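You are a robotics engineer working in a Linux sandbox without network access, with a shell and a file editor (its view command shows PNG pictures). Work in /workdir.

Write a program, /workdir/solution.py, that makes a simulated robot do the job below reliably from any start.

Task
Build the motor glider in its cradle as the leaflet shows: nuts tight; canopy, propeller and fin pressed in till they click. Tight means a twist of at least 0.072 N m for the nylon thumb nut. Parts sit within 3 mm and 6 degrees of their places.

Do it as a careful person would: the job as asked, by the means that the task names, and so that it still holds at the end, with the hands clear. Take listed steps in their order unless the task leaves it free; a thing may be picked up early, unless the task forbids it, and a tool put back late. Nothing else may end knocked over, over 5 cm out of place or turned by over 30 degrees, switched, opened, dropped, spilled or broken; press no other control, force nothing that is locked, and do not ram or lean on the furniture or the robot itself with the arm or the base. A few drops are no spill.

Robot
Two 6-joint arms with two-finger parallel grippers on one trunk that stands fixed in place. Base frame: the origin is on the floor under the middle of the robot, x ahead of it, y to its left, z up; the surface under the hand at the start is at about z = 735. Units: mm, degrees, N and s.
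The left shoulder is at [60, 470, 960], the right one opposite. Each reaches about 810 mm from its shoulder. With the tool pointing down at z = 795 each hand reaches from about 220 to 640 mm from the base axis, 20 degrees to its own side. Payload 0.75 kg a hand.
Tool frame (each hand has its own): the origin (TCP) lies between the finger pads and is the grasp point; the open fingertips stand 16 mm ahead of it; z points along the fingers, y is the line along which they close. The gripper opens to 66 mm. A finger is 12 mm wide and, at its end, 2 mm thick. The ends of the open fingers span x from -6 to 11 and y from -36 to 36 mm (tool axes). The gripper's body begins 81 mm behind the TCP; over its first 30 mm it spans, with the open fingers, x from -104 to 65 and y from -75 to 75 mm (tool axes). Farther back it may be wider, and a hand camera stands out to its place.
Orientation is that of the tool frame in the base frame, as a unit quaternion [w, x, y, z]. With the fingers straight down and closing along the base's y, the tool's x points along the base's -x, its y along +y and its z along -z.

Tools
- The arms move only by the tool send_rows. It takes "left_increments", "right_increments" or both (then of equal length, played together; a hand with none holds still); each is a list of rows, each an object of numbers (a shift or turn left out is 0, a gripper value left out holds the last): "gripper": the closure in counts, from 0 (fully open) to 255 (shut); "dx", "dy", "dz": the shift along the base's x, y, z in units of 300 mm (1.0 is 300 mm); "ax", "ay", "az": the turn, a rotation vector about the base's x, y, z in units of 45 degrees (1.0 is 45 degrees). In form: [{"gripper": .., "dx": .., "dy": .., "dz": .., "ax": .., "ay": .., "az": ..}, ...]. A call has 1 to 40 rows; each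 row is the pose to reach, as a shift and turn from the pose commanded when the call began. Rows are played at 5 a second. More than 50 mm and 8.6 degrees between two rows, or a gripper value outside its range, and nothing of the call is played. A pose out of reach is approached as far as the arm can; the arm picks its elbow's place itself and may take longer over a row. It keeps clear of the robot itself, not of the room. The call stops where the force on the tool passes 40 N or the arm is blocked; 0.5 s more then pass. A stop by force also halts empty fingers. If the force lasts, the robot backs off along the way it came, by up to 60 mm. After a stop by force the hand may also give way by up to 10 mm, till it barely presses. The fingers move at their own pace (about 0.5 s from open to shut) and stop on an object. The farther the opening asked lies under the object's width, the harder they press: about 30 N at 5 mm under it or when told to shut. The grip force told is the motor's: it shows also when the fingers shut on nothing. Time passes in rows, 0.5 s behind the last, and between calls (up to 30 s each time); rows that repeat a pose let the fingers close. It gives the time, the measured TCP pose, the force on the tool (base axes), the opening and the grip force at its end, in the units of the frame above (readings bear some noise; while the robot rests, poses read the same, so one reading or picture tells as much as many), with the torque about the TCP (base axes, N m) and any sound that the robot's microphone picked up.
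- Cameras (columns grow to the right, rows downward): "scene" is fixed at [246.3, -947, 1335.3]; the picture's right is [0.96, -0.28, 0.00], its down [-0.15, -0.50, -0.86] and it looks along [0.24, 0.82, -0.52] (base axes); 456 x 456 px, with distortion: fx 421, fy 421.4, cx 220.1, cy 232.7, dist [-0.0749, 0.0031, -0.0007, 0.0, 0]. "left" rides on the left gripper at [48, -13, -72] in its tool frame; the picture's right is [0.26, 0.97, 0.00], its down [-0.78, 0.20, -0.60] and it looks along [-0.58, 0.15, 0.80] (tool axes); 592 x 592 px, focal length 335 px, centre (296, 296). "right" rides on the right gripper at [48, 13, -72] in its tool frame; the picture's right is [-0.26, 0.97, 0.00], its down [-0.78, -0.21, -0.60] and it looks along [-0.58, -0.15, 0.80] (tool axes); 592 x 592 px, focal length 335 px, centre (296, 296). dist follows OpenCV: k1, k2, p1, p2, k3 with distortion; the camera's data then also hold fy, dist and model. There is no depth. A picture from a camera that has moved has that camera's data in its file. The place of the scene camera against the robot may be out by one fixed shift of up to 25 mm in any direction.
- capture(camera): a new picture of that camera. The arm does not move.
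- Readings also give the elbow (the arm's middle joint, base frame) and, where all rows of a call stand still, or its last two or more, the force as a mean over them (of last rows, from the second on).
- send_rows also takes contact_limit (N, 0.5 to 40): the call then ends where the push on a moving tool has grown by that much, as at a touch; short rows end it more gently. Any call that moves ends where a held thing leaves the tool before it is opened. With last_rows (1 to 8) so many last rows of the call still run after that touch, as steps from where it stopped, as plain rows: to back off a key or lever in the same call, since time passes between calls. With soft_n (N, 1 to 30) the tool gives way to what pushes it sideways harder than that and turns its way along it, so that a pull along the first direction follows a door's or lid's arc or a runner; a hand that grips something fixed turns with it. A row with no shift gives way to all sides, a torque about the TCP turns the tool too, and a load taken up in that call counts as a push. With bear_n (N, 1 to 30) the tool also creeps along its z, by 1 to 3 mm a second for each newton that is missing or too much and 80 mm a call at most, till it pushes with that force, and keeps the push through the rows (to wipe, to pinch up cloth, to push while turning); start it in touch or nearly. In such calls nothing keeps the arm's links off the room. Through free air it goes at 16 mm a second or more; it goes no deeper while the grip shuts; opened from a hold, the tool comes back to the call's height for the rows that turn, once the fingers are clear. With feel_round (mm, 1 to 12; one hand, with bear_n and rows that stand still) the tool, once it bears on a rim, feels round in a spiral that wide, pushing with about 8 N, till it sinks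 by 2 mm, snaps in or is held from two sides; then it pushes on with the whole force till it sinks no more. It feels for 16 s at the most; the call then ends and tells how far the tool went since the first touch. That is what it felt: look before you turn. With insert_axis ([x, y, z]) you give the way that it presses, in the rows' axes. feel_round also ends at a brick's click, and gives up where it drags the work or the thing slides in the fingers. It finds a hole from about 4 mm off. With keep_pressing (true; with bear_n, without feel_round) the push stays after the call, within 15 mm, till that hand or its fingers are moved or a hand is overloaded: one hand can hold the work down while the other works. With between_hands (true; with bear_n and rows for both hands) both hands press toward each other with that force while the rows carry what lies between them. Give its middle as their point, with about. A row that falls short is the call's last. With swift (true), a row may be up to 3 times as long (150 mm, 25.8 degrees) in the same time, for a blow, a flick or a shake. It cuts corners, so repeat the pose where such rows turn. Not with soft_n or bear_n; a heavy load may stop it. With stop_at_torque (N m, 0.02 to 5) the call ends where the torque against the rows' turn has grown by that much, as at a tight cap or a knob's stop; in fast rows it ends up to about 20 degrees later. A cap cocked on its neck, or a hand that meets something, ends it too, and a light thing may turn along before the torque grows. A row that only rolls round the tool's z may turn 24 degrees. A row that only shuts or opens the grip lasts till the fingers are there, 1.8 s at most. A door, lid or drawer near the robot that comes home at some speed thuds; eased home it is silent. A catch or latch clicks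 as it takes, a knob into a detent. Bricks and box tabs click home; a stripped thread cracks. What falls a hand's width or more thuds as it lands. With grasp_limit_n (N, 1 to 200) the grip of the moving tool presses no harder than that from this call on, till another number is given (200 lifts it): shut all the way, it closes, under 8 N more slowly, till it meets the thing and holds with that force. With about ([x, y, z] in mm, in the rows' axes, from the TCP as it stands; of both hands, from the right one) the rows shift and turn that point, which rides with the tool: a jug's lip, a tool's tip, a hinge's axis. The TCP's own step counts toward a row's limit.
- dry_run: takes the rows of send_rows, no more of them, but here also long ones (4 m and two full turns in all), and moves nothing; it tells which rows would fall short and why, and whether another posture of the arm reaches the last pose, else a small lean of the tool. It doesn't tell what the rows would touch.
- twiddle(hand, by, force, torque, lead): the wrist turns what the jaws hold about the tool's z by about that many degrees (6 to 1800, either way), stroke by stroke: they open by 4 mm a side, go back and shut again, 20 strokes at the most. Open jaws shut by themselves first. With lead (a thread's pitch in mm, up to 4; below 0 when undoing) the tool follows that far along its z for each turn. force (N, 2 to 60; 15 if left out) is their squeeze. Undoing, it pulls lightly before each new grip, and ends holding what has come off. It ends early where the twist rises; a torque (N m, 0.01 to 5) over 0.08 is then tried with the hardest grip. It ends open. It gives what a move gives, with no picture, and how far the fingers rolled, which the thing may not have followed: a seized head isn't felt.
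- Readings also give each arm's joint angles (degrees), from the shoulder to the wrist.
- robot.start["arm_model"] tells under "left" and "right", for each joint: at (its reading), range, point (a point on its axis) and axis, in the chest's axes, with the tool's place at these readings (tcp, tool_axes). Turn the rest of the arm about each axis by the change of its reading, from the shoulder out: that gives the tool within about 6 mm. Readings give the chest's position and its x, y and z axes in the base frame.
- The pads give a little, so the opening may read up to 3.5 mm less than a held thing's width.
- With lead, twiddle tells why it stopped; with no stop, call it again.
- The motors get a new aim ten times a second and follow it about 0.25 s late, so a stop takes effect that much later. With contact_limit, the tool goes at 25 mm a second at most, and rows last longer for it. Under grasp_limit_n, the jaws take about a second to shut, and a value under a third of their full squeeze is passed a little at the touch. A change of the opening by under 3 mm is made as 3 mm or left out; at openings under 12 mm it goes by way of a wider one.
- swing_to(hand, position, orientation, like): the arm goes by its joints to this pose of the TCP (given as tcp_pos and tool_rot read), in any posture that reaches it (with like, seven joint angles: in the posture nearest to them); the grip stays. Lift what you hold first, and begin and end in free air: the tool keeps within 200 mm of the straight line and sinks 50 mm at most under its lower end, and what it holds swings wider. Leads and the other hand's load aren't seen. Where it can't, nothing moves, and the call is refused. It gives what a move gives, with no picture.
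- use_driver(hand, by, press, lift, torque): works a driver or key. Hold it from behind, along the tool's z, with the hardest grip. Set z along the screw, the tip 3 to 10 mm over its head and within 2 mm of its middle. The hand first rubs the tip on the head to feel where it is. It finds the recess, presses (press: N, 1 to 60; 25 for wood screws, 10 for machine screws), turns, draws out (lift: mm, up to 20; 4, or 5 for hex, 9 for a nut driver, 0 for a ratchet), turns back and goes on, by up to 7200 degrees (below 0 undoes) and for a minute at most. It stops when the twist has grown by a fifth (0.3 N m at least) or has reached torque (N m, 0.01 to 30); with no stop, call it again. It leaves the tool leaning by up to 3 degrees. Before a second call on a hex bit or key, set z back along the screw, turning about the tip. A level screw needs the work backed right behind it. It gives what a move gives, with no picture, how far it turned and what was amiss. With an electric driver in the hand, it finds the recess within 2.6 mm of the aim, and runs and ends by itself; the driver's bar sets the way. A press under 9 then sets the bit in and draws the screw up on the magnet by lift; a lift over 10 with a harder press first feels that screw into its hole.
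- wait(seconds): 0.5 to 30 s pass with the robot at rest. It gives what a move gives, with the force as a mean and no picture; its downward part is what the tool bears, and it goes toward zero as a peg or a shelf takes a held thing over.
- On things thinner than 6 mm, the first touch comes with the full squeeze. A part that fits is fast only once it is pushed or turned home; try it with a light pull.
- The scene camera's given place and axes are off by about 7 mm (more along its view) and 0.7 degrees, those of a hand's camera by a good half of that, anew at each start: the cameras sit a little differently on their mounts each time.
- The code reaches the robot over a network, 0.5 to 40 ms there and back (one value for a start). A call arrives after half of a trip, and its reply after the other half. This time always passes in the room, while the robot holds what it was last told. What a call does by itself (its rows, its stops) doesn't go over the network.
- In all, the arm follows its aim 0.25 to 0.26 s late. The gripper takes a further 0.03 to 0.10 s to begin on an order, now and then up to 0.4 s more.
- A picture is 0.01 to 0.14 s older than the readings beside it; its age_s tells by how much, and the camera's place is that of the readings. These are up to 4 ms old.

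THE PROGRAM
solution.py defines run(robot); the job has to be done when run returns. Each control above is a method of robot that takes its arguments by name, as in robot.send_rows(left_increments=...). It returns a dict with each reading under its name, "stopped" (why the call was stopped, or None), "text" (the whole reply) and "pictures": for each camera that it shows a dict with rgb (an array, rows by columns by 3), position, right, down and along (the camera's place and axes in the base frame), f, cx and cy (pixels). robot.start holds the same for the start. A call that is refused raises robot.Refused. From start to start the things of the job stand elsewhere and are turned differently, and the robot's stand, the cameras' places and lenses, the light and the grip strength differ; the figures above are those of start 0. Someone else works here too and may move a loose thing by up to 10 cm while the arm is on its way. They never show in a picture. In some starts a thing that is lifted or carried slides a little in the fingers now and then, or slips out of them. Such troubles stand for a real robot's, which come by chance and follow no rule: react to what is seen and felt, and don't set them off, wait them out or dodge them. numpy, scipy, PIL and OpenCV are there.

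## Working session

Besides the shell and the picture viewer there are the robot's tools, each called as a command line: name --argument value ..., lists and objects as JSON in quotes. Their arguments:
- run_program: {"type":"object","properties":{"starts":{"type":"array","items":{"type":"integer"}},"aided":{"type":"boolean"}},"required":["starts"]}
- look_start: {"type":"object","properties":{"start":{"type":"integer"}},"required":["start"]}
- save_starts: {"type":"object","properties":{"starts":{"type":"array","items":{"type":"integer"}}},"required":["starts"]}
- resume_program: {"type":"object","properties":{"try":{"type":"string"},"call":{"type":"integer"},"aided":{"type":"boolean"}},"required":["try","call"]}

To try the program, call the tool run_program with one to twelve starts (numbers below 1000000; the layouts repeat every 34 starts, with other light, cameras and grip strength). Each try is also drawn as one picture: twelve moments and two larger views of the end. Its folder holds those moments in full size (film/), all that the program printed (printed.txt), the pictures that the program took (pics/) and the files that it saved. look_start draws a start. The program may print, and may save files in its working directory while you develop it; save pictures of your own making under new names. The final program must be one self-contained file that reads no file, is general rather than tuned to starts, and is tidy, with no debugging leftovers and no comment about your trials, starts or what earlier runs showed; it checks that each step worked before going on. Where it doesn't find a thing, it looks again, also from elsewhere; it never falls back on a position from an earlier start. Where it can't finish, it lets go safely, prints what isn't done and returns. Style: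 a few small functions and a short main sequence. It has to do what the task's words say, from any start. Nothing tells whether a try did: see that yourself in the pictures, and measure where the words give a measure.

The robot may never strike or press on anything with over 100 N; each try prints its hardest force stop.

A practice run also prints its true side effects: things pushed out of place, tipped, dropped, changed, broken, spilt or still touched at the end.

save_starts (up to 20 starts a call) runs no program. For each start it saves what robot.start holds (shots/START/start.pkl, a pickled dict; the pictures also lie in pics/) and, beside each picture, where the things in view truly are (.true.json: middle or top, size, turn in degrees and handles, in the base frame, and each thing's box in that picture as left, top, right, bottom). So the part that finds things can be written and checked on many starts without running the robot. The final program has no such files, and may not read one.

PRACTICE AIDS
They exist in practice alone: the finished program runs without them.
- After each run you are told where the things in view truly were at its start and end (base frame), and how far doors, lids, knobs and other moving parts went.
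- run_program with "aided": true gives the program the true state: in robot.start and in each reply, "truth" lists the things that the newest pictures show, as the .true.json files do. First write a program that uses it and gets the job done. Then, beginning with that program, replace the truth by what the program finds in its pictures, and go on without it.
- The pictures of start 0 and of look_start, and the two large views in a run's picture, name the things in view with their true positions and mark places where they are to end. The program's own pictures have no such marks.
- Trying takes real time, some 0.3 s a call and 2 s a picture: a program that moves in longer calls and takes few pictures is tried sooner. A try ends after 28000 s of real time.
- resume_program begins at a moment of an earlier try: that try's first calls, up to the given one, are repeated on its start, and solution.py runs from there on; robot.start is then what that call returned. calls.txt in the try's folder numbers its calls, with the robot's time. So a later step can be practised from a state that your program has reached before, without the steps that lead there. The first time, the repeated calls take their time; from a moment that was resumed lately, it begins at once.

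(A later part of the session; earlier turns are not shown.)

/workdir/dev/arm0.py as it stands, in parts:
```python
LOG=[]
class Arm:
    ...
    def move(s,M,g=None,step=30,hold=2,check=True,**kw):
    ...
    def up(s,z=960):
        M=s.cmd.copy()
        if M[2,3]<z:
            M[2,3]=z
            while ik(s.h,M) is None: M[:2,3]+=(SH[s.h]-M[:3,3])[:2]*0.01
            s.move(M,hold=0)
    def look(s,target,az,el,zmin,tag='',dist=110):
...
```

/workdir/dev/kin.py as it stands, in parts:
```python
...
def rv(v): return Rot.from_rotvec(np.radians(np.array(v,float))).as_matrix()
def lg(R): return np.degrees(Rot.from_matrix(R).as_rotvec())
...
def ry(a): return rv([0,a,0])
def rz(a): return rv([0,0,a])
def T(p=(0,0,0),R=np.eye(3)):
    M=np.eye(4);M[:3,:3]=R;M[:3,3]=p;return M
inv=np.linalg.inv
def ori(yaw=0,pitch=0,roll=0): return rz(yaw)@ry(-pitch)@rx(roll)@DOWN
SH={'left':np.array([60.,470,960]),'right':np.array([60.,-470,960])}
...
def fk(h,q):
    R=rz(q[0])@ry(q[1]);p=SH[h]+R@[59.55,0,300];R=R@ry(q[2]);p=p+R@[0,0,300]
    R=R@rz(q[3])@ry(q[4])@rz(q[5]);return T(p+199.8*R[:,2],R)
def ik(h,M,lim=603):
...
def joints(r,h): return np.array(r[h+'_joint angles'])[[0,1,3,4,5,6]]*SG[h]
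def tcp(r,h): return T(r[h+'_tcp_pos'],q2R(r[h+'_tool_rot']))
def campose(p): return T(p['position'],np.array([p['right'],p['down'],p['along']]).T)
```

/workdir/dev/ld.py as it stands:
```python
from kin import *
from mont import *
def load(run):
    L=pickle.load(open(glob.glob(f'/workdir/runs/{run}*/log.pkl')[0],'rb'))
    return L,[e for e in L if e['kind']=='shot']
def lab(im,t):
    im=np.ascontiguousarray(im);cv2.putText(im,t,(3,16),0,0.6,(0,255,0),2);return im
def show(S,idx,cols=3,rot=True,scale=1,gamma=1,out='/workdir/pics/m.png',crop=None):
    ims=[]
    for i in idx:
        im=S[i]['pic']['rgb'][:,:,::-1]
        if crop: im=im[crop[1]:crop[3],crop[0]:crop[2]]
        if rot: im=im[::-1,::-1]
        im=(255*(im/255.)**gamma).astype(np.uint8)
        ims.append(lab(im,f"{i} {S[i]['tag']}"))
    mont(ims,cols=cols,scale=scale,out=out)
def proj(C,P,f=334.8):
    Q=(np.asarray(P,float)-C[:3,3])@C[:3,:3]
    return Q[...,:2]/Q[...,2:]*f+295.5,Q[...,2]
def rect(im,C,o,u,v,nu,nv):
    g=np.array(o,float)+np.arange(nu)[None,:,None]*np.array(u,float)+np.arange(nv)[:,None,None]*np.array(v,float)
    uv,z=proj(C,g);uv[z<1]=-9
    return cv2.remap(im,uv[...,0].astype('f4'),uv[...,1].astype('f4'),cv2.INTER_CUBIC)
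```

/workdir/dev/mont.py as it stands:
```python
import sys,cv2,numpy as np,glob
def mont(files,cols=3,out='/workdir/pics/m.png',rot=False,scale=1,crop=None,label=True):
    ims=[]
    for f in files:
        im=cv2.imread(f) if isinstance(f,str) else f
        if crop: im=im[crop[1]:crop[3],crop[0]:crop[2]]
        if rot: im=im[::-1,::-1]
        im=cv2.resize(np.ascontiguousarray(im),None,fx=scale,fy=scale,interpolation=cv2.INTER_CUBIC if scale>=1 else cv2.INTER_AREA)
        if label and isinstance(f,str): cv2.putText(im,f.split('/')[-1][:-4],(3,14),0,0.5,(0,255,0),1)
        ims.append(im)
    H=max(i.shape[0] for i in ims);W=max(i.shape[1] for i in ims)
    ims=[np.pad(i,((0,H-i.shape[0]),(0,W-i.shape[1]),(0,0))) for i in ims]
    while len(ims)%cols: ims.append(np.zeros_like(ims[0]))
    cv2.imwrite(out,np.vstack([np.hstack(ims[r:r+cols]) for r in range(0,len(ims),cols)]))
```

View /workdir/pics/m.png

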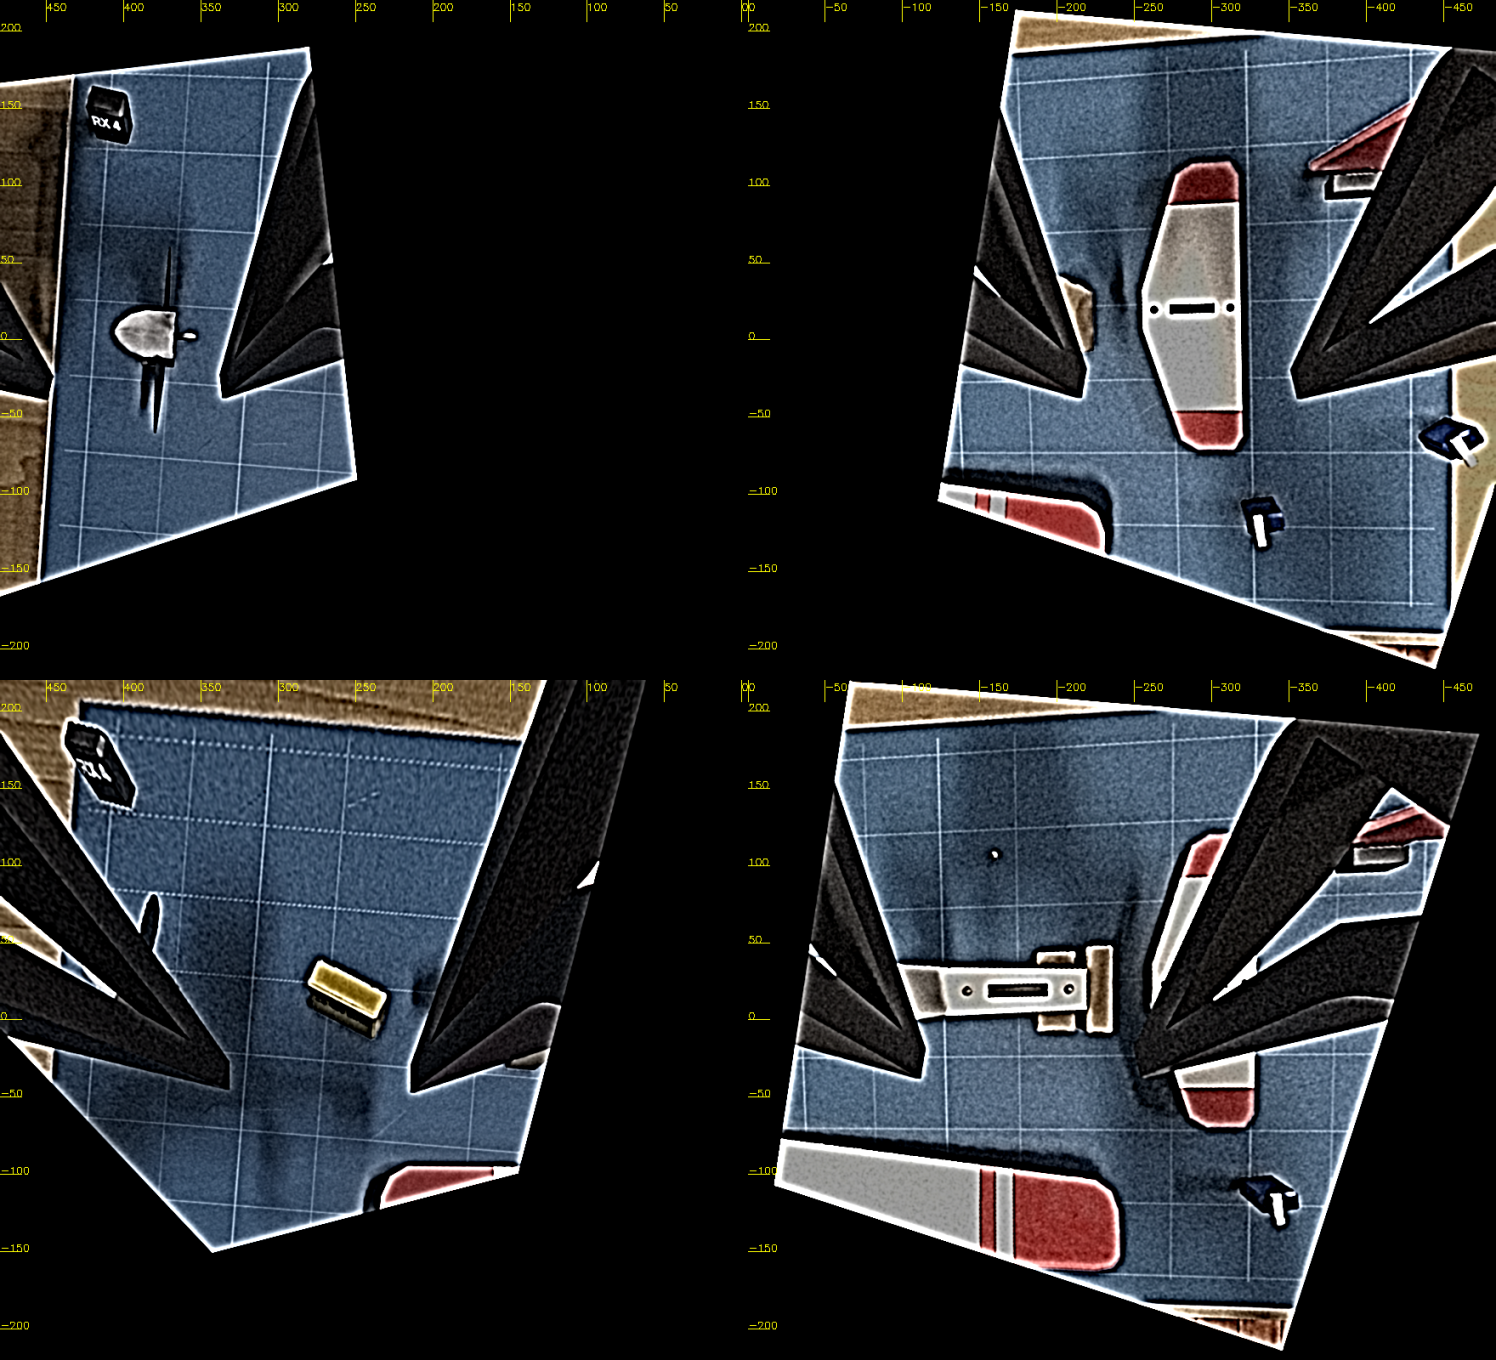

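```bash
cd /workdir/dev; cat > grid0.py <<'E'
from ld import *
GX=np.arange(-175,176,50.);GY=np.arange(-425,426,50.)
def blue_mask(rgb):
    s=cv2.GaussianBlur(rgb.astype('f4'),(0,0),1.2)+2
    r,g,b=s[...,0],s[...,1],s[...,2]
    m=(b>1.25*r)&(b<3.4*r)&(g>1.1*r)&(b>1.08*g)&(b<1.85*g)&(b>40)
    return m
def ridges(rgb,f):
    g=np.log(rgb[...,0].astype('f4')+rgb[...,1]+10)
    m=cv2.erode(blue_mask(rgb).astype('u1'),np.ones((9,9),'u1'))>0
    s=cv2.GaussianBlur(g,(0,0),1.4)
    d=lambda a,x,y:cv2.Sobel(a,-1,x,y,ksize=3)/8
    gx,gy=d(s,1,0),d(s,0,1);xx,xy,yy=[cv2.GaussianBlur(a,(0,0),0.6) for a in (d(gx,1,0),d(gx,0,1),d(gy,0,1))]
    c,e=(xx-yy)/2,xy
    an=np.hypot(c,e);lam=(xx+yy)/2-an
    w=np.maximum(-lam,0)*m
    th=0.5*np.arctan2(-cv2.GaussianBlur(e*w,(0,0),3),-cv2.GaussianBlur(c*w,(0,0),3))
    coh=np.hypot(cv2.GaussianBlur(e*w,(0,0),3),cv2.GaussianBlur(c*w,(0,0),3))/(cv2.GaussianBlur(an*w,(0,0),3)+1e-12)
    nx,ny=np.cos(th),np.sin(th)
    lam=xx*nx*nx+2*xy*nx*ny+yy*ny*ny
    t=-(gx*nx+gy*ny)/np.minimum(lam,-1e-6)
    if m.sum()<500: return np.zeros((0,3)),np.zeros((0,3)),np.zeros((0,2))
    thr=3.5*np.median(np.abs(lam[m]))
    ok=m&(lam<-thr)&(np.abs(t)<0.55)&(coh>0.7)
    n,lb,st,_=cv2.connectedComponentsWithStats(cv2.dilate(ok.astype('u1'),np.ones((3,3),'u1')))
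    ok&=(np.hypot(st[:,2],st[:,3])>14)[lb]
    v,u=np.nonzero(ok)
    uv=np.c_[u+t[ok]*nx[ok],v+t[ok]*ny[ok]]
    ray=np.c_[(uv-295.5)/f,np.ones(len(u))]
    nrm=np.cross(ray,np.c_[-ny[ok],nx[ok],0*u]);nrm/=np.linalg.norm(nrm,axis=1)[:,None]
    return ray,nrm,uv
def grid_res(C,ray,ax,f,gx=GX,gy=GY):
    d=ray@C[:3,:3].T;P=C[:3,3]-d*(C[2,3]/d[:,2])[:,None]
    ix=np.clip(np.round((P[:,0]+175)/50),0,7).astype(int);iy=np.clip(np.round((P[:,1]+425)/50),0,17).astype(int)
    Q=P.copy();Q[ax==1,0]=gx[ix[ax==1]];Q[ax==0,1]=gy[iy[ax==0]]
    t=np.eye(3)[ax];N=np.cross(Q-C[:3,3],t);k=f/np.linalg.norm((N@C[:3,:3])[:,:2],axis=1)
    r=(N*d).sum(1)*k
    J=np.c_[-np.cross(t,d),np.cross(d,N)*np.pi/180]*k[:,None]
    return r,J,P,np.where(ax==1,ix,8+iy)
def grid_pose(rgb,C,f,gx=GX,gy=GY,rd=None):
    ray,nrm,uv=rd or ridges(rgb,f);C=C.copy();C0=C.copy()
    d=ray@C[:3,:3].T;k=d[:,2]<-0.25;ray,nrm,uv=ray[k],nrm[k],uv[k]
    if len(ray)<60: return None
    for s in (0.15,0.1,0.06,0.04,0.03,0.03):
        m=nrm@C[:3,:3].T;ax=(np.abs(m[:,1])<np.abs(m[:,0])).astype(int)
        r=m[np.arange(len(m)),ax];J=np.cross(m,np.eye(3)[ax]);w=1/(1+(r/s)**2)**2
        C[:3,:3]=rv(np.degrees(np.linalg.solve(J.T@(J*w[:,None])+0.5*np.eye(3),-J.T@(w*r))))@C[:3,:3]
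    k=np.abs(r)<0.1;ray,ax,uv=ray[k],ax[k],uv[k]
    d=ray@C[:3,:3].T;a=-d[:,:2]/d[:,2:];wt=1/(1+(a*a).sum(1))
    hs=C[2,3]+np.arange(-22,22.1,1)
    ph=[(np.exp(2j*np.pi*(hs[:,None]*a[ax==1-i,i]+C[i,3]-25)/50)*wt[ax==1-i]).sum(1) for i in (0,1)]
    b=np.argmax(np.abs(ph[0])+np.abs(ph[1]));C[2,3]=hs[b]
    for i in (0,1): C[i,3]-=np.angle(ph[i][b])*25/np.pi
    for s in (8,5,3,2,1,1,0.6,0.6):
        r,J,P,idx=grid_res(C,ray,ax,f,gx,gy);w=1/(1+(r/s)**2)**2
        H=J.T@(J*w[:,None]);x=np.linalg.solve(H+0.1*np.eye(6),-J.T@(w*r))
        C[:3,3]+=x[:3];C[:3,:3]=rv(x[3:])@C[:3,:3]
    k=np.abs(r)<1.2
    return dict(C=C,n=int(k.sum()),frac=k.mean(),rms=np.sqrt(np.mean(r[k]**2)),sd=np.sqrt(np.diag(inv(H+1e-3*np.eye(6)))),ray=ray[k],ax=ax[k],uv=uv[k])
if __name__=='__main__':
    L,S=load('006');G={}
    for i,s in enumerate(S):
        if 6<=i<18 and i not in(11,17): continue
        C=T([-455,70,-747])@campose(s['pic']);g=grid_pose(s['pic']['rgb'],C,334.8)
        if g is None: print(i,None);continue
        G[i]=g
        print(i,s['h'][0],g['n'],'%.2f %.2f'%(g['frac'],g['rms']),(g['C']-C)[:3,3].round(1),lg(g['C'][:3,:3]@C[:3,:3].T).round(1),'%.2f'%g['sd'][:3].max(),end=' | ' if i%2 else '\n')
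    pickle.dump(G,open('G006.pkl','wb'))
E
time python3 grid0.py
```

```text
0 l 89 0.45 0.47 [-14.1 -17.9 -50.5] [-12.3   6.5  -2.5] 8.66
1 l 213 1.00 0.30 [-13.8  -4.7   9.3] [0.4 2.7 3.3] 2.34 | 2 l 192 1.00 0.33 [  0.7 -49.2   7.9] [-0.2  3.9  1.9] 4.95
3 l 205 1.00 0.29 [-12.3 -53.6   9.3] [0.2 2.9 3.1] 2.72 | 4 l 151 0.71 0.41 [ 60.9 -27.9 -56.5] [-12.1   7.5  -5.3] 2.58
5 l 117 0.64 0.64 [ 29.7  15.9 -53. ] [-11.3   4.9  -2.6] 8.56 | 11 r 610 0.91 0.33 [ 4.8 -2.3  2.6] [ 2.   2.5 -0.1] 0.72 | 17 l 1129 0.92 0.40 [-1.4  2.4  5.9] [-0.9 -0.1  4.4] 0.66 | 18 l 1389 0.91 0.48 [ 2.1 -2.3  3.9] [0.1 0.3 4.4] 0.21
19 l 1014 0.85 0.45 [-1.9 -4.8  3.3] [0.1 0.6 4.4] 0.19 | 20 l 1031 0.94 0.38 [-6.  -2.1  3.7] [0.2 0.4 4.6] 0.22
21 l 1026 0.83 0.48 [-1.  -5.5  3.1] [-0.7  0.6  4.6] 0.23 | 22 l 806 0.87 0.49 [-5.2 -3.8  3.7] [-0.3  1.   4.4] 0.32
23 l 918 0.92 0.42 [-5.2 -1.4  4.9] [0.1 1.7 4.1] 0.23 | 24 l 919 0.92 0.29 [-5.1  0.4  3.7] [-0.4  2.2  3.9] 0.17
25 l 1064 1.00 0.47 [-3.1 -2.7  3.3] [-1.4  2.   3.8] 0.13 | 26 l 1238 0.79 0.41 [-5.3 -0.3  3.1] [0.3 0.5 4.6] 0.16
27 l 1253 0.74 0.35 [-2.4 -3.2  2.2] [0.1 0.2 4.7] 0.14 | 28 l 1306 0.87 0.40 [ 1.9 -2.5  1.1] [-0.2 -0.2  4.7] 0.16
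29 l 1283 0.89 0.38 [6.6 3.1 3. ] [-0.8  0.4  4.9] 0.15 | 30 l 1503 0.88 0.45 [5.  7.2 2.5] [-0.4 -0.2  4.5] 0.16
31 l 1669 0.79 0.41 [ 7.6  6.5 -0.1] [-0.2  2.6  3.9] 0.18 | 32 l 1860 0.84 0.52 [ 1.6 -1.9  0.9] [ 1.9 -0.1  4.1] 0.15
33 l 1682 0.93 0.41 [ 1.7 -2.2  3. ] [-0.6  0.1  4.6] 0.12 | 34 l 1357 0.78 0.42 [-2.4 -3.7  2.2] [-0.1  0.3  4.6] 0.15
35 l 1165 0.82 0.30 [5.2 1.1 4.1] [-0.6  0.1  4.6] 0.16 | 36 l 851 0.80 0.39 [ 3.5 -3.9  2.1] [ 0.5 -0.1  4.9] 0.26
37 l 738 0.88 0.36 [-1.6 -3.4  3.4] [0.5 0.1 4.7] 0.22 | 38 l 1185 0.81 0.47 [7.8 3.7 2.5] [-0.9  0.3  4.9] 0.21
39 l 790 0.77 0.35 [ 3.1 -0.9  0.7] [-1.8 -0.5  4.4] 0.21 | 40 l 974 0.96 0.39 [-0.1 -4.   2.8] [1.  0.2 4.2] 0.21
41 l 1090 0.84 0.29 [-7.5 -2.4  3.3] [ 0.3 -0.2  4.6] 0.24 | 42 r 581 0.94 0.35 [  4.1 -10.2   5.4] [ 0.7  2.7 -2. ] 0.34
43 r 880 0.82 0.44 [  9.3 -10.   10.1] [ 2.2  3.5 -0.9] 0.47 | 44 r 483 0.78 0.36 [ 2.4 -6.9  1.4] [ 1.3  1.1 -2.1] 0.47
45 r 797 0.81 0.37 [ 4.5 -0.4  4. ] [ 1.4  2.3 -2. ] 0.31 | 46 r 1054 0.82 0.45 [ 8.3 -1.8  2.8] [ 1.   3.7 -1.5] 0.22
47 r 932 0.87 0.56 [10.4 -1.   5. ] [ 2.   3.  -0.6] 0.29 | 48 r 866 0.90 0.45 [ 8.1 -6.5  4.5] [ 1.6  2.5 -1. ] 0.19
49 r 1014 0.95 0.55 [ 2.1 -9.8  3.5] [ 0.9  1.6 -1.5] 0.59 | 50 r 1208 0.85 0.57 [  5.1 -10.6   6.3] [ 2.   2.5 -0.8] 0.18
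51 r 1137 0.87 0.39 [ 7.6 -6.5  3.9] [ 2.   2.4 -1. ] 0.20 | 52 r 1251 0.80 0.41 [ 7.1 -2.4  1.7] [ 2.3  2.5 -1. ] 0.21
53 r 1107 0.92 0.41 [ 7.1 -2.6  1.2] [ 2.5  2.4 -1.7] 0.19 | 54 r 935 0.98 0.45 [ 8.9 -6.2  4.6] [ 2.5  2.6 -1.8] 0.24
55 r 2000 0.88 0.44 [  7.5 -11.5   7.3] [ 3.   2.3 -0.8] 0.13 | 56 r 1240 0.98 0.45 [ 4.8 -8.9  5. ] [ 1.5  2.3 -2.3] 0.22
57 r 1050 0.99 0.45 [  1.6 -10.5   5.7] [ 1.7  2.8 -1.9] 0.20 | 58 r 1287 0.89 0.38 [  2.9 -11.    6.9] [ 2.6  2.5 -1.9] 0.15
59 r 1599 0.96 0.51 [ 3.9 -9.5  4.2] [ 2.4  1.7 -2.4] 0.16 | 60 r 1839 0.82 0.39 [  6.9 -11.    5.9] [ 3.4  1.7 -1.3] 0.12
61 r 1669 0.92 0.48 [ 7.  -2.7 -0.6] [ 3.   1.8 -2.1] 0.13 | 62 r 925 1.00 0.27 [ 8.1 -6.5  2.6] [ 3.  -0.4 -2.1] 0.21
63 r 965 0.94 0.32 [  4.4 -11.8   1.2] [ 2.2  0.8 -2.7] 0.24 | 64 r 1080 0.96 0.35 [  0.1 -13.2   3.2] [ 2.1  1.8 -2.7] 0.18
65 r 1162 1.00 0.33 [ -0.8 -11.7   4.3] [ 1.8  1.9 -2.7] 0.13 | 66 r 1186 0.91 0.46 [ 1.7 -9.3  2.6] [ 1.9  1.1 -2.9] 0.20
67 r 1188 0.88 0.42 [ 4.2 -4.2  0.5] [ 2.2  0.7 -2.9] 0.16 | 68 r 1523 0.81 0.53 [ 3.9 -1.3 -0. ] [ 2.7  0.8 -2.6] 0.13
69 r 1346 0.84 0.48 [ 2.2  0.2 -0.8] [ 2.9  1.8 -2.8] 0.11 | 70 r 1926 0.94 0.48 [ 0.7 -5.5 -1.4] [ 1.7  1.4 -3. ] 0.13
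real	0m2.651s
user	0m2.401s
sys	0m0.445s
```

```bash
cd /workdir/dev; cat > ba.py <<'E'
from grid0 import *
L,S=load('006');G=pickle.load(open('G006.pkl','rb'))
ids=[i for i in G if i>=18]
RD={i:ridges(S[i]['pic']['rgb'],334.8) for i in ids}
gx,gy=GX.copy(),GY.copy();fs={'left':334.8,'right':334.8};k1={'left':0,'right':0}
Cs={i:G[i]['C'].copy() for i in ids}
def rays(i,f,k):
    x=(RD[i][2]-295.5)/f;x=x*(1+k*(x*x).sum(1)[:,None]);return np.c_[x,np.ones(len(x))]
for it,s in enumerate((2,2,1.5,1,1,.7,.6,.6,.6,.6)):
    n=26+4;H=np.zeros((n,n));b=np.zeros(n);st={};tot=[];cnt=np.zeros(26)
    for i in ids:
        h=S[i]['h'];f=fs[h];C=Cs[i];ray=rays(i,f,k1[h]);m=RD[i][1]@C[:3,:3].T;ax=(np.abs(m[:,1])<np.abs(m[:,0])).astype(int)
        k=(np.abs(m[np.arange(len(m)),ax])<0.12)&((ray@C[:3,:3].T)[:,2]<-0.25);ax=ax[k]
        r,J,P,idx=grid_res(C,ray[k],ax,f,gx,gy);w=1/(1+(r/s)**2)**2
        K=np.zeros((len(r),n));K[np.arange(len(r)),idx]=-np.where(ax==1,J[:,0],J[:,1])
        o=26+2*(h=='right')
        K[:,o]=(grid_res(C,rays(i,f+.1,k1[h])[k],ax,f,gx,gy)[0]-r)/.1
        K[:,o+1]=(grid_res(C,rays(i,f,k1[h]+1e-4)[k],ax,f,gx,gy)[0]-r)/1e-4
        A=inv(J.T@(J*w[:,None]));B=J.T@(K*w[:,None]);g=J.T@(w*r)
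        H+=K.T@(K*w[:,None])-B.T@A@B;b+=K.T@(w*r)-B.T@A@g;st[i]=(A,B,g);tot.append(r);cnt+=np.bincount(idx,w,26)
    pr=np.r_[np.ones(26)*20,0,0,0,0];H+=np.diag(pr);b+=pr*np.r_[gx-GX,gy-GY,0,0,0,0]
    x=-np.linalg.solve(H,b);gx+=x[:8];gy+=x[8:26];fs['left']+=x[26];k1['left']+=x[27];fs['right']+=x[28];k1['right']+=x[29]
    for i in ids:
        A,B,g=st[i];y=-A@(g+B@x);Cs[i][:3,3]+=y[:3];Cs[i][:3,:3]=rv(y[3:])@Cs[i][:3,:3]
    tot=np.concatenate(tot)
print(np.median(np.abs(tot)),np.mean(np.abs(tot)<1),fs,k1);print(gx-GX,gy-GY,cnt.round(),sep='\n')
pickle.dump(Cs,open('C006.pkl','wb'))
E
python3 ba.py
```

```text
0.1664122540460308 0.9137980513002719 {'left': np.float64(334.82840764782844), 'right': np.float64(334.8782548643928)} {'left': np.float64(2.5813379029683596e-06), 'right': np.float64(0.0006330898609968031)}
[ 1.41  1.01  0.54 -0.03 -0.02 -0.5  -0.95 -1.45]
[-0.39 -0.24 -0.08  0.19 -0.11 -0.48 -0.33 -0.19 -0.08  0.17  0.3   0.4   0.49 -0.   -0.09  0.02  0.12  0.3 ]
[3351. 2887. 6862. 6967. 2080. 3487. 2425. 1571. 1980. 1462. 2476.  961.   15.  928. 1918.  611. 1020.  856.  280. 1238.  814.    0. 2165. 3518. 1266. 2403.]
```

```bash
cd /workdir/dev
cat > em.py <<'E'
from ld import *
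from scipy.optimize import least_squares
L,S=load('006');Cs=pickle.load(open('C006.pkl','rb'))
def d6(A,B): return np.r_[(A-B)[:3,3],lg(A[:3,:3]@B[:3,:3].T)]
B=T([455,-70,747])
for h in ('left','right'):
    ids=[i for i in Cs if S[i]['h']==h]
    Xs=[inv(tcp(S[i]['r'],h))@campose(S[i]['pic']) for i in ids];X=Xs[0]
    print(h,'X spread',np.std([d6(x,X) for x in Xs],0), 'fk err',np.std([d6(fk(h,joints(S[i]['r'],h)),tcp(S[i]['r'],h)) for i in ids],0),np.mean([d6(fk(h,joints(S[i]['r'],h)),tcp(S[i]['r'],h)) for i in ids],0))
    Q=np.array([ik(h,tcp(S[i]['r'],h),606) for i in ids])
    def res(p): return np.concatenate([d6(fk(h,q+p[:6])@X@T(p[6:9],rv(p[9:12])),B@Cs[i])*[1,1,1,3,3,3] for q,i in zip(Q,ids)]+[p[6:9]*0.2,p[9:]*2])
    p=least_squares(res,np.zeros(12)).x;print(p, res(p)[:-6].reshape(-1,6).std(0))
    X2=X@T(p[6:9],rv(p[9:12]))
    for q,i in zip(Q,ids):
        qt=ik(h,B@Cs[i]@inv(X2),606);qc=ik(h,S[i]['cmd'],606)
        j=[k for k,e in enumerate(L) if e is S[i]][0];prev=[e for e in L[:j] if e['h']==h and e['kind']=='move'][-2]
        dq=q-joints(prev['r'],h)
        print(i,q.round().astype(int),''.join('+' if x>0.3 else '-' if x<-0.3 else '0' for x in dq),'true-read',(qt-q).round(1) if qt is not None else None,'read-cmd',(q-qc).round(1))
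E
python3 em.py
```

```text
left X spread [0.49 0.47 0.17 0.08 0.08 0.04] fk err [0.3  0.2  0.3  0.07 0.07 0.06] [-0.08 -0.02 -0.05 -0.01  0.05 -0.04]
[ 0.34 -0.21 -0.08 -0.42  0.5  -4.11 -1.36  0.59  0.98 -0.19 -0.01  0.  ] [0.87 0.87 0.42 0.32 0.18 0.18]
18 [-45  47  52  -5  86 -44] -+--+- true-read [ 0.3 -0.3  0.1 -0.5  0.5 -4.1] read-cmd [ 0.3 -1.8  3.6 -0.1 -2.   0.5]
19 [-44  37  72  -1  70   1] +-++-+ true-read [ 0.3 -0.4  0.2 -0.6  0.3 -4.1] read-cmd [ 0.2  1.1 -0.3 -1.4  0.7  0.5]
20 [-39  41  63  -4  76  52] ++--++ true-read [ 0.3 -0.3 -0.  -0.5  0.4 -4.3] read-cmd [ 0.4  0.5 -1.  -1.3  2.3  0.4]
21 [-51  38  71   4  61 -23] --++-- true-read [ 0.2 -0.2 -0.2 -0.5  0.6 -4.2] read-cmd [ 0.6  0.7  0.7 -1.4 -0.1  1.4]
22 [-44  37  70  -8  63  29] +0--++ true-read [ 0.3 -0.2 -0.1 -0.6  0.5 -4.1] read-cmd [ 0.3 -0.2  0.8 -1.3  0.7  0.6]
23 [-38  39  67 -17  65  58] ++--++ true-read [ 0.2 -0.3 -0.  -0.4  0.5 -4.3] read-cmd [ 0.3  0.6 -0.9 -1.   2.3  0.4]
24 [-23  31  95 -36  50  89] ++---+ true-read [ 0.4 -0.2 -0.1 -0.5  0.6 -3.9] read-cmd [ 0.1 -0.1 -0.  -0.1  2.3 -0.4]
25 [-30  23 111 -34  27  58] --++-- true-read [ 0.4 -0.3  0.1 -1.   0.4 -3.5] read-cmd [ 0.8  0.7 -0.6 -1.2  2.5  1.7]
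26 [-13  23 104  -5  54  79] +++--+ true-read [ 0.6 -0.1 -0.2 -0.3  0.5 -3.9] read-cmd [ 0.3 -0.3 -1.3 -1.2  3.3  0.8]
27 [-17  19 114  -4  46  30] --++-- true-read [ 0.6 -0.1 -0.2 -0.4  0.6 -3.8] read-cmd [ 0.8  0.2 -0.4 -1.9  1.4  2. ]
28 [-25  18 115   1  45 -25] --++-- true-read [ 0.5 -0.3 -0.  -0.4  0.5 -4. ] read-cmd [ 0.5 -0.3  0.4 -1.1  0.5  1.2]
29 [-30  22 107   4  50 -78] -+-++- true-read [ 0.4 -0.3  0.  -0.3  0.4 -4. ] read-cmd [-0.2 -1.3  1.2  0.6  0.1 -0.4]
30 [ -30   30   94    5   59 -122] 0+-++- true-read [ 0.4 -0.2  0.  -0.5  0.4 -4. ] read-cmd [-1.  -0.8  0.8  1.6  0.6 -1.1]
31 [-13  26 107 -35  47 -79] +-+--+ true-read [ 0.6 -0.  -0.3 -0.3  0.9 -3.9] read-cmd [-0.9 -0.3  0.3  2.2 -0.6 -3.1]
32 [-18  39  81  -9  86 -16] -+-+++ true-read [ 0.5 -0.1 -0.2 -0.2  0.5 -4. ] read-cmd [ 0.5 -1.   1.4 -0.7 -0.2 -0.3]
33 [-41  25 101   2  53 -42] --++-- true-read [ 0.3 -0.3  0.1 -0.6  0.4 -4.1] read-cmd [ 0.1 -0.1  0.5 -0.4  0.3  0.5]
34 [-33  23 104  -2  51  14] +-+--+ true-read [ 0.4 -0.2 -0.  -0.6  0.5 -3.9] read-cmd [ 0.2  0.3  0.1 -1.3  0.8  1.1]
35 [-45  33  86   4  61 -92] -+-++- true-read [ 0.2 -0.3 -0.  -0.5  0.5 -4.2] read-cmd [-0.2 -1.1  1.5  0.8 -0.5 -0.4]
36 [-14  36  85   0  55 -15] ++0--+ true-read [ 0.5 -0.  -0.3 -0.3  0.5 -4.1] read-cmd [ 0.1 -1.1  1.5 -0.9 -0.4  0.4]
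37 [-9 38 82 -4 59 38] ++--++ true-read [ 0.5  0.  -0.4 -0.2  0.7 -4.1] read-cmd [ 0.3 -0.4  0.4 -1.8  1.3  1.1]
38 [-18  41  76   3  61 -64] -+-++- true-read [ 0.4  0.  -0.4 -0.3  0.6 -4.2] read-cmd [ 0.2 -1.1  1.8 -0.1 -0.6  0.5]
39 [-19  23 115  18  22 -34] --++-+ true-read [ 0.6 -0.1 -0.1 -1.   0.3 -3.3] read-cmd [-0.1 -0.2  0.7 -2.2 -0.1  2.1]
40 [-51  31  87 -13  73 -45] -+--+- true-read [ 0.1 -0.3 -0.  -0.5  0.5 -4.3] read-cmd [ 0.1 -1.3  2.   0.2 -1.1  0.2]
41 [-50  27  94   3  66  38] 0-++-+ true-read [ 0.2 -0.4  0.1 -0.5  0.3 -4.3] read-cmd [ 0.3  1.  -1.1 -1.6  1.8  1.1]
right X spread [0.61 0.7  0.2  0.08 0.07 0.05] fk err [0.27 0.27 0.24 0.06 0.06 0.06] [-0.01  0.    0.07 -0.    0.01  0.05]
[-1.7  -0.   -0.62  3.46  1.83 -1.5  -4.23  2.66  2.7  -0.25 -0.04  0.02] [1.61 1.37 0.73 0.6  0.44 0.31]
42 [62 28 94 -3 56 64] +++--+ true-read [-1.7 -0.5 -0.1  3.8  1.7 -1.7] read-cmd [-0.1 -1.1  1.   0.1 -0.5 -0. ]
43 [47 49 63 23 91 43] -+-++- true-read [-1.5 -0.1 -0.5  3.4  2.  -1.1] read-cmd [-0.1 -1.1  2.3  0.2 -1.2  0.1]
44 [ 56  25 102   1  51  11] +-+--- true-read [-1.5 -0.6  0.2  3.6  1.4 -1.4] read-cmd [-0.5  0.2  0.7  1.5  0.1 -0.8]
45 [ 49  26  98   4  55 -42] -+-++- true-read [-1.5 -0.7  0.4  3.5  1.2 -1.3] read-cmd [-0.4 -0.3  0.1  1.5  2.  -0.9]
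46 [ 59  50  59 -12  96 -30] ++--++ true-read [-1.4 -0.6  0.3  3.4  1.2 -1.1] read-cmd [-0.7 -0.   0.1  1.3  1.1 -0.9]
47 [ 41  44  57   7  76 -50] -+-++- true-read [-1.5 -0.1 -0.6  3.6  1.8 -1.3] read-cmd [-0.4  0.5 -0.2  1.1  1.9  0.2]
48 [47 38 69  1 67  1] +-+--+ true-read [-1.6 -0.2 -0.5  3.6  1.8 -1.3] read-cmd [-0.8  1.1  0.3  1.6  0.3 -1.5]
49 [ 54  38  71 -10  63  47] +-+--+ true-read [-1.5 -0.2 -0.4  3.5  1.7 -1.2] read-cmd [-0.3 -0.1  2.1  0.5 -1.3 -0.5]
50 [42 40 64  5 81 42] -+-++- true-read [-1.6  0.  -0.7  3.5  1.9 -1.3] read-cmd [-0.  -1.   2.1  0.1 -0.9  0.2]
51 [41 41 64  1 83 -4] -+--+- true-read [-1.6 -0.  -0.7  3.5  1.9 -1.3] read-cmd [-0.2  0.2  0.1  1.2  0.6 -0.2]
52 [ 40  42  61  -4  83 -49] -+---- true-read [-1.6 -0.1 -0.6  3.5  1.8 -1.4] read-cmd [-0.2  0.6 -0.6  1.3  1.6 -0.2]
53 [ 27  29  88  -6  69 -60] --+--- true-read [-1.8 -0.1 -0.5  3.7  1.6 -1.7] read-cmd [-0.5  1.3 -0.8  1.2  1.9 -0.8]
54 [ 27  28  90  -1  70 -17] 0-++++ true-read [-1.7  0.1 -0.8  3.5  1.9 -1.6] read-cmd [-0.8  0.7  0.2  1.2  0.6 -1.2]
55 [ 23  47  60  13 103  23] -+-+++ true-read [-1.6  0.6 -1.6  3.2  2.4 -1.3] read-cmd [-0.  -1.3  2.4  0.4 -1.  -0.5]
56 [ 33  18 106  -4  50  35] +-+--+ true-read [-1.9 -0.  -0.6  3.7  1.8 -1.9] read-cmd [-0.7  0.   0.7  1.4 -0.  -1.6]
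57 [34 26 93 -4 61 81] ++-+++ true-read [-1.8  0.  -0.7  3.5  1.9 -1.6] read-cmd [-0.2 -1.   1.9 -0.4 -1.  -0.1]
58 [ 20  21 103   7  59  62] --++-- true-read [-2.   0.4 -1.1  3.6  2.3 -1.8] read-cmd [ 0.1  0.3  0.5 -0.  -0.6  0.4]
59 [ 20   9 121   0  48  20] --+--- true-read [-2.1  0.1 -0.7  3.6  1.9 -2. ] read-cmd [-0.5 -0.3  0.4  1.3  0.5 -1.3]
60 [13 41 73  7 98 12] -+-++- true-read [-1.6  0.7 -1.7  3.   2.4 -1.4] read-cmd [-0.  -1.1  1.9  0.5 -0.5  0.2]
61 [ 11  24  99  -7  62 -76] --+--- true-read [-1.9  0.3 -0.9  3.6  1.7 -1.8] read-cmd [-0.3  1.4 -1.2  1.   2.6 -1. ]
62 [-13  23 106  23  46 -74] -+-+-- true-read [-1.8  0.7 -1.5  3.4  2.4 -1.3] read-cmd [-0.4 -0.1 -0.3  0.5  2.9 -0. ]
63 [  1  12 128   2  19  -1] +-+--+ true-read [-2.3  0.4 -1.1  5.6  2.  -3.9] read-cmd [-1.   0.   0.4  5.   0.3 -5.8]
64 [ 16  23 107 -23  44  76] ++--++ true-read [-1.9  0.4 -1.2  3.9  1.9 -2.3] read-cmd [-0.6 -1.1  1.8  0.  -1.  -0.6]
65 [ 25   6 138  -5  34  74] +++--+ true-read [-2.5 -0.1 -0.6  3.9  2.  -2.8] read-cmd [ 0.1 -1.9  0.7 -0.3  0.1  0.5]
66 [ 17   2 144   0  31  17] --++-- true-read [-2.5 -0.1 -0.5  3.8  2.  -2.7] read-cmd [-0.8 -1.2  0.5  2.2  0.6 -2.6]
67 [  7   3 142   6  33 -42] -+-++- true-read [-2.3  0.1 -0.6  3.6  1.9 -2.2] read-cmd [-0.9 -1.5  0.7  2.2  1.9 -2.5]
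68 [  4   9 134   6  39 -91] -+-0+- true-read [-2.3  0.2 -0.7  3.7  2.1 -2.4] read-cmd [-0.1 -0.5 -0.1  0.8  2.4 -0.6]
69 [   6   15  125    3   45 -130] ++--+- true-read [-2.2  0.1 -0.6  3.7  1.9 -2.3] read-cmd [ 0.  -0.2 -0.5 -0.6  3.1  1.1]
70 [ 30  19 125 -31  59 -39] ++0-++ true-read [-2.  -0.2 -0.2  3.2  1.2 -1.8] read-cmd [-0.9 -1.1  0.2  2.   1.3 -2.5]
```

```bash
cd /workdir/dev; cat > em2.py <<'E'
from ld import *
from scipy.optimize import least_squares
L,S=load('006');Cs=pickle.load(open('C006.pkl','rb'))
def d6(A,B): return np.r_[(A-B)[:3,3],lg(A[:3,:3]@B[:3,:3].T)]
B=T([455,-70,747])
def frames(h,q,dl=np.zeros(4)):
    R=rz(q[0]);A=[R[:,2],R[:,1]];P=[SH[h],SH[h]];R=R@ry(q[1]);p=SH[h]+R@[59.55+dl[0],0,300+dl[1]];A.append(R[:,1]);P.append(p)
    R=R@ry(q[2]);w=p+R@[0,dl[3],300+dl[2]];A.append(R[:,2]);P.append(w);R=R@rz(q[3]);A.append(R[:,1]);P.append(w);R=R@ry(q[4]);A.append(R[:,2]);P.append(w);R=R@rz(q[5])
    return T(w+199.8*R[:,2],R),np.array(A),np.array(P)
def grav(h,q):
    M,A,P=frames(h,q);ms=[(0.8,P[1]*.3+P[2]*.7,1),(0.75,(P[2]+P[3])/2,2),(0.75,P[3]+M[:3,:3]@[-15,0,95],5)]
    return np.array([sum(np.cross((c-P[j])/1000,[0,0,-9.81*m])@A[j] for m,c,k in ms if k>=j) for j in range(6)])
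if __name__=='__main__':
  for h in ('left','right'):
    ids=[i for i in Cs if S[i]['h']==h]
    Xs=[inv(tcp(S[i]['r'],h))@campose(S[i]['pic']) for i in ids];X=Xs[0].copy();X[:3,3]=np.mean(Xs,0)[:3,3]
    Q=np.array([ik(h,campose(S[i]['pic'])@inv(X),606) for i in ids]);Qj=np.array([joints(S[i]['r'],h) for i in ids]);print((Q-Qj).std(0));Q=Qj
    G=np.array([grav(h,q) for q in Q]);sg=[]
    for q,i in zip(Q,ids):
        j=[k for k,e in enumerate(L) if e is S[i]][0];prev=[e for e in L[:j] if e['h']==h and e['kind']=='move'][-2]
        sg.append(np.tanh((q-joints(prev['r'],h))/1))
    names=dict(off=6,cam=6,bs=3,br=3,fl=6,bl=6,dl=4,sc=6,gs=6)
    for use in (['off','cam'],['off','cam','bs'],['off','cam','bs','br'],['off','cam','bs','fl'],['off','cam','bs','bl'],['off','cam','bs','dl'],['off','cam','bs','sc'],['off','cam','bs','gs'],list(names)):
        def un(p):
            d={k:np.zeros(n) for k,n in names.items()};o=0
            for k in use: d[k]=p[o:o+names[k]];o+=names[k]
            return d
        def res(p):
            d=un(p)
            return np.concatenate([d6(T(d['bs'])@T(SH[h],rv(d['br']))@T(-SH[h])@frames(h,q+d['off']+d['fl']*g+d['bl']*s+d['sc']*(q-Q.mean(0))/100+d['gs']*np.tanh(g/0.02),d['dl'])[0]@X@T(d['cam'][:3],rv(d['cam'][3:])),B@Cs[i])*[1,1,1,3,3,3] for q,i,g,s in zip(Q,ids,G,sg)]+[p*0.1])
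        n=sum(names[k] for k in use);p=least_squares(res,np.zeros(n)).x;d=un(p)
        print(h,use[-1],res(p)[:-n].reshape(-1,6).std(0),d['bs'],d[use[-1]])
    print(d)
E
python3 em2.py
```

```text
[0.07 0.05 0.1  0.12 0.1  0.13]
left cam [0.86 0.84 0.5  0.23 0.22 0.2 ] [0. 0. 0.] [-2.48  0.67  1.   -0.23  0.58 -0.82]
left bs [0.55 0.62 0.52 0.2  0.18 0.16] [-1.46  2.53 -0.16] [-1.46  2.53 -0.16]
left br [0.52 0.58 0.37 0.19 0.16 0.15] [-1.41  2.69  0.66] [0.07 0.46 0.06]
left fl [0.39 0.35 0.4  0.21 0.31 0.16] [-1.73  3.7   0.93] [-0.    0.03 -0.49 -0.16  0.23  0.4 ]
left bl [0.51 0.52 0.49 0.21 0.21 0.16] [-1.82  2.79  0.59] [0.02 0.03 0.09 0.   0.02 0.01]
left dl [0.26 0.25 0.35 0.19 0.17 0.17] [-2.85  3.86  0.2 ] [0.4  1.79 2.6  0.47]
left sc [0.3  0.26 0.31 0.21 0.26 0.17] [-1.72  3.36  0.61] [ 0.21  0.98  1.18 -0.1   0.5  -0.04]
left gs [0.55 0.62 0.52 0.21 0.18 0.15] [-1.5   2.52 -0.22] [-0.    0.1  -0.35  0.   -0.02  0.02]
left gs [0.24 0.24 0.26 0.12 0.15 0.13] [-2.61  3.92  0.9 ] [-0.   -0.22 -0.39 -0.    0.04 -0.11]
{'off': array([ 0.04, -0.22, -0.39, -0.26,  0.6 , -3.39]), 'cam': array([-2.61,  0.49,  1.39, -0.24,  0.69, -0.88]), 'bs': array([-2.61,  3.92,  0.9 ]), 'br': array([0.01, 0.29, 0.04]), 'fl': array([ 0.  ,  0.04,  0.1 , -0.04, -0.28,  0.  ]), 'bl': array([-0.  , -0.01,  0.  , -0.  , -0.01,  0.01]), 'dl': array([0.27, 1.18, 2.08, 0.18]), 'sc': array([ 0.03,  0.08,  0.45, -0.14,  0.06, -0.04]), 'gs': array([-0.  , -0.22, -0.39, -0.  ,  0.04, -0.11])}
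[0.07 0.07 0.12 0.11 0.07 0.06]
right cam [1.67 1.37 0.68 0.61 0.45 0.28] [0. 0. 0.] [-3.95  3.25  2.85 -0.29 -0.65  0.83]
right bs [0.74 0.98 0.73 0.35 0.37 0.25] [ 2.46 -5.21 -0.99] [ 2.46 -5.21 -0.99]
right br [0.67 0.92 0.44 0.26 0.19 0.17] [ 2.23 -5.5   0.79] [ 0.29  0.25 -0.51]
right fl [0.48 0.58 0.59 0.47 0.44 0.25] [ 1.9  -6.02  0.78] [ 0.   -0.05 -0.29 -0.41  0.05 -2.15]
right bl [0.73 0.98 0.73 0.34 0.37 0.24] [ 2.54 -5.2  -0.73] [ 0.02 -0.01 -0.   -0.01 -0.    0.01]
right dl [0.33 0.26 0.6  0.27 0.35 0.25] [ 1.08 -6.43  2.18] [ 0.2   1.03  3.27 -0.77]
right sc [0.36 0.31 0.58 0.41 0.36 0.35] [ 2.41 -6.06  1.08] [0.29 0.22 0.91 0.2  0.51 0.11]
right gs [0.74 0.97 0.73 0.34 0.38 0.25] [ 2.37 -5.21 -1.07] [-0.    0.   -0.22 -0.02  0.01 -0.73]
right gs [0.26 0.23 0.19 0.2  0.2  0.15] [ 0.81 -7.08  3.03] [-0.   -0.02 -0.45  0.01  0.04 -0.25]
{'off': array([-0.48, -0.02, -0.45,  3.36,  1.41, -1.69]), 'cam': array([-3.07,  3.33,  3.33, -0.33, -0.73,  0.8 ]), 'bs': array([ 0.81, -7.08,  3.03]), 'br': array([ 0.3 ,  0.12, -0.48]), 'fl': array([-0.  ,  0.02,  0.22, -0.3 , -0.48, -0.  ]), 'bl': array([ 0.01, -0.01, -0.01, -0.01, -0.01, -0.  ]), 'dl': array([ 0.26,  0.89,  2.96, -0.1 ]), 'sc': array([-0.04,  0.37,  0.64, -0.1 , -0.09,  0.02]), 'gs': array([-0.  , -0.02, -0.45,  0.01,  0.04, -0.25])}
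```

```bash
cd /workdir
cat dev/kin.py dev/arm0.py > solution.py; cat >> solution.py <<'E'
def run(robot):
    t0=time.time();print('t0',t0)
    L=Arm(robot,'left');R=Arm(robot,'right')
    tr=robot.start['truth'];g=lambda n:[np.array(t['centre']) for t in tr if t['name']==n]
    b=g('glider wing')[0]+[115,0,0]
    R.move(T([380,-350,1000],ori(0)))
    L.move(T([420,250,950],ori(0)))
    c=g('glider canopy')[0]
    for az,el in ((0,35),(-45,45),(-90,40),(0,80),(45,45),(90,45)): L.look(c,az,el,865,'can')
    L.up();L.move(T([400,350,1000],ori(0)))
    s=sorted(g('tail servo'),key=lambda p:p[1])[0]
    for az,el in ((-30,35),(30,35),(90,50),(0,85)): R.look(s,az,el,830,'servo')
    R.up()
    M=T([b[0]-20,-180,900],ori(45,15));R.move(M,hold=3)
    q0=ik('right',M);t1=time.time()
    seq=np.r_[np.arange(0,4.01,.4),np.arange(3.6,-2.01,-.4),np.arange(-1.6,2.01,.4)]
    for a in seq:
        R.move(fk('right',q0+a*np.array([.5,-.7,1,1,1,1])),hold=0);LOG[-1]['tag']='tri'
    print('per call',(time.time()-t1)/len(seq))
    for k in range(3):
        r=robot.wait(seconds=2);LOG.append(dict(kind='wait',h='right',r=r,cmd=R.cmd.copy()))
    pickle.dump(LOG,open('log.pkl','wb'));print('t1',time.time(),time.time()-t0)
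E
```

```text
(no output)
```

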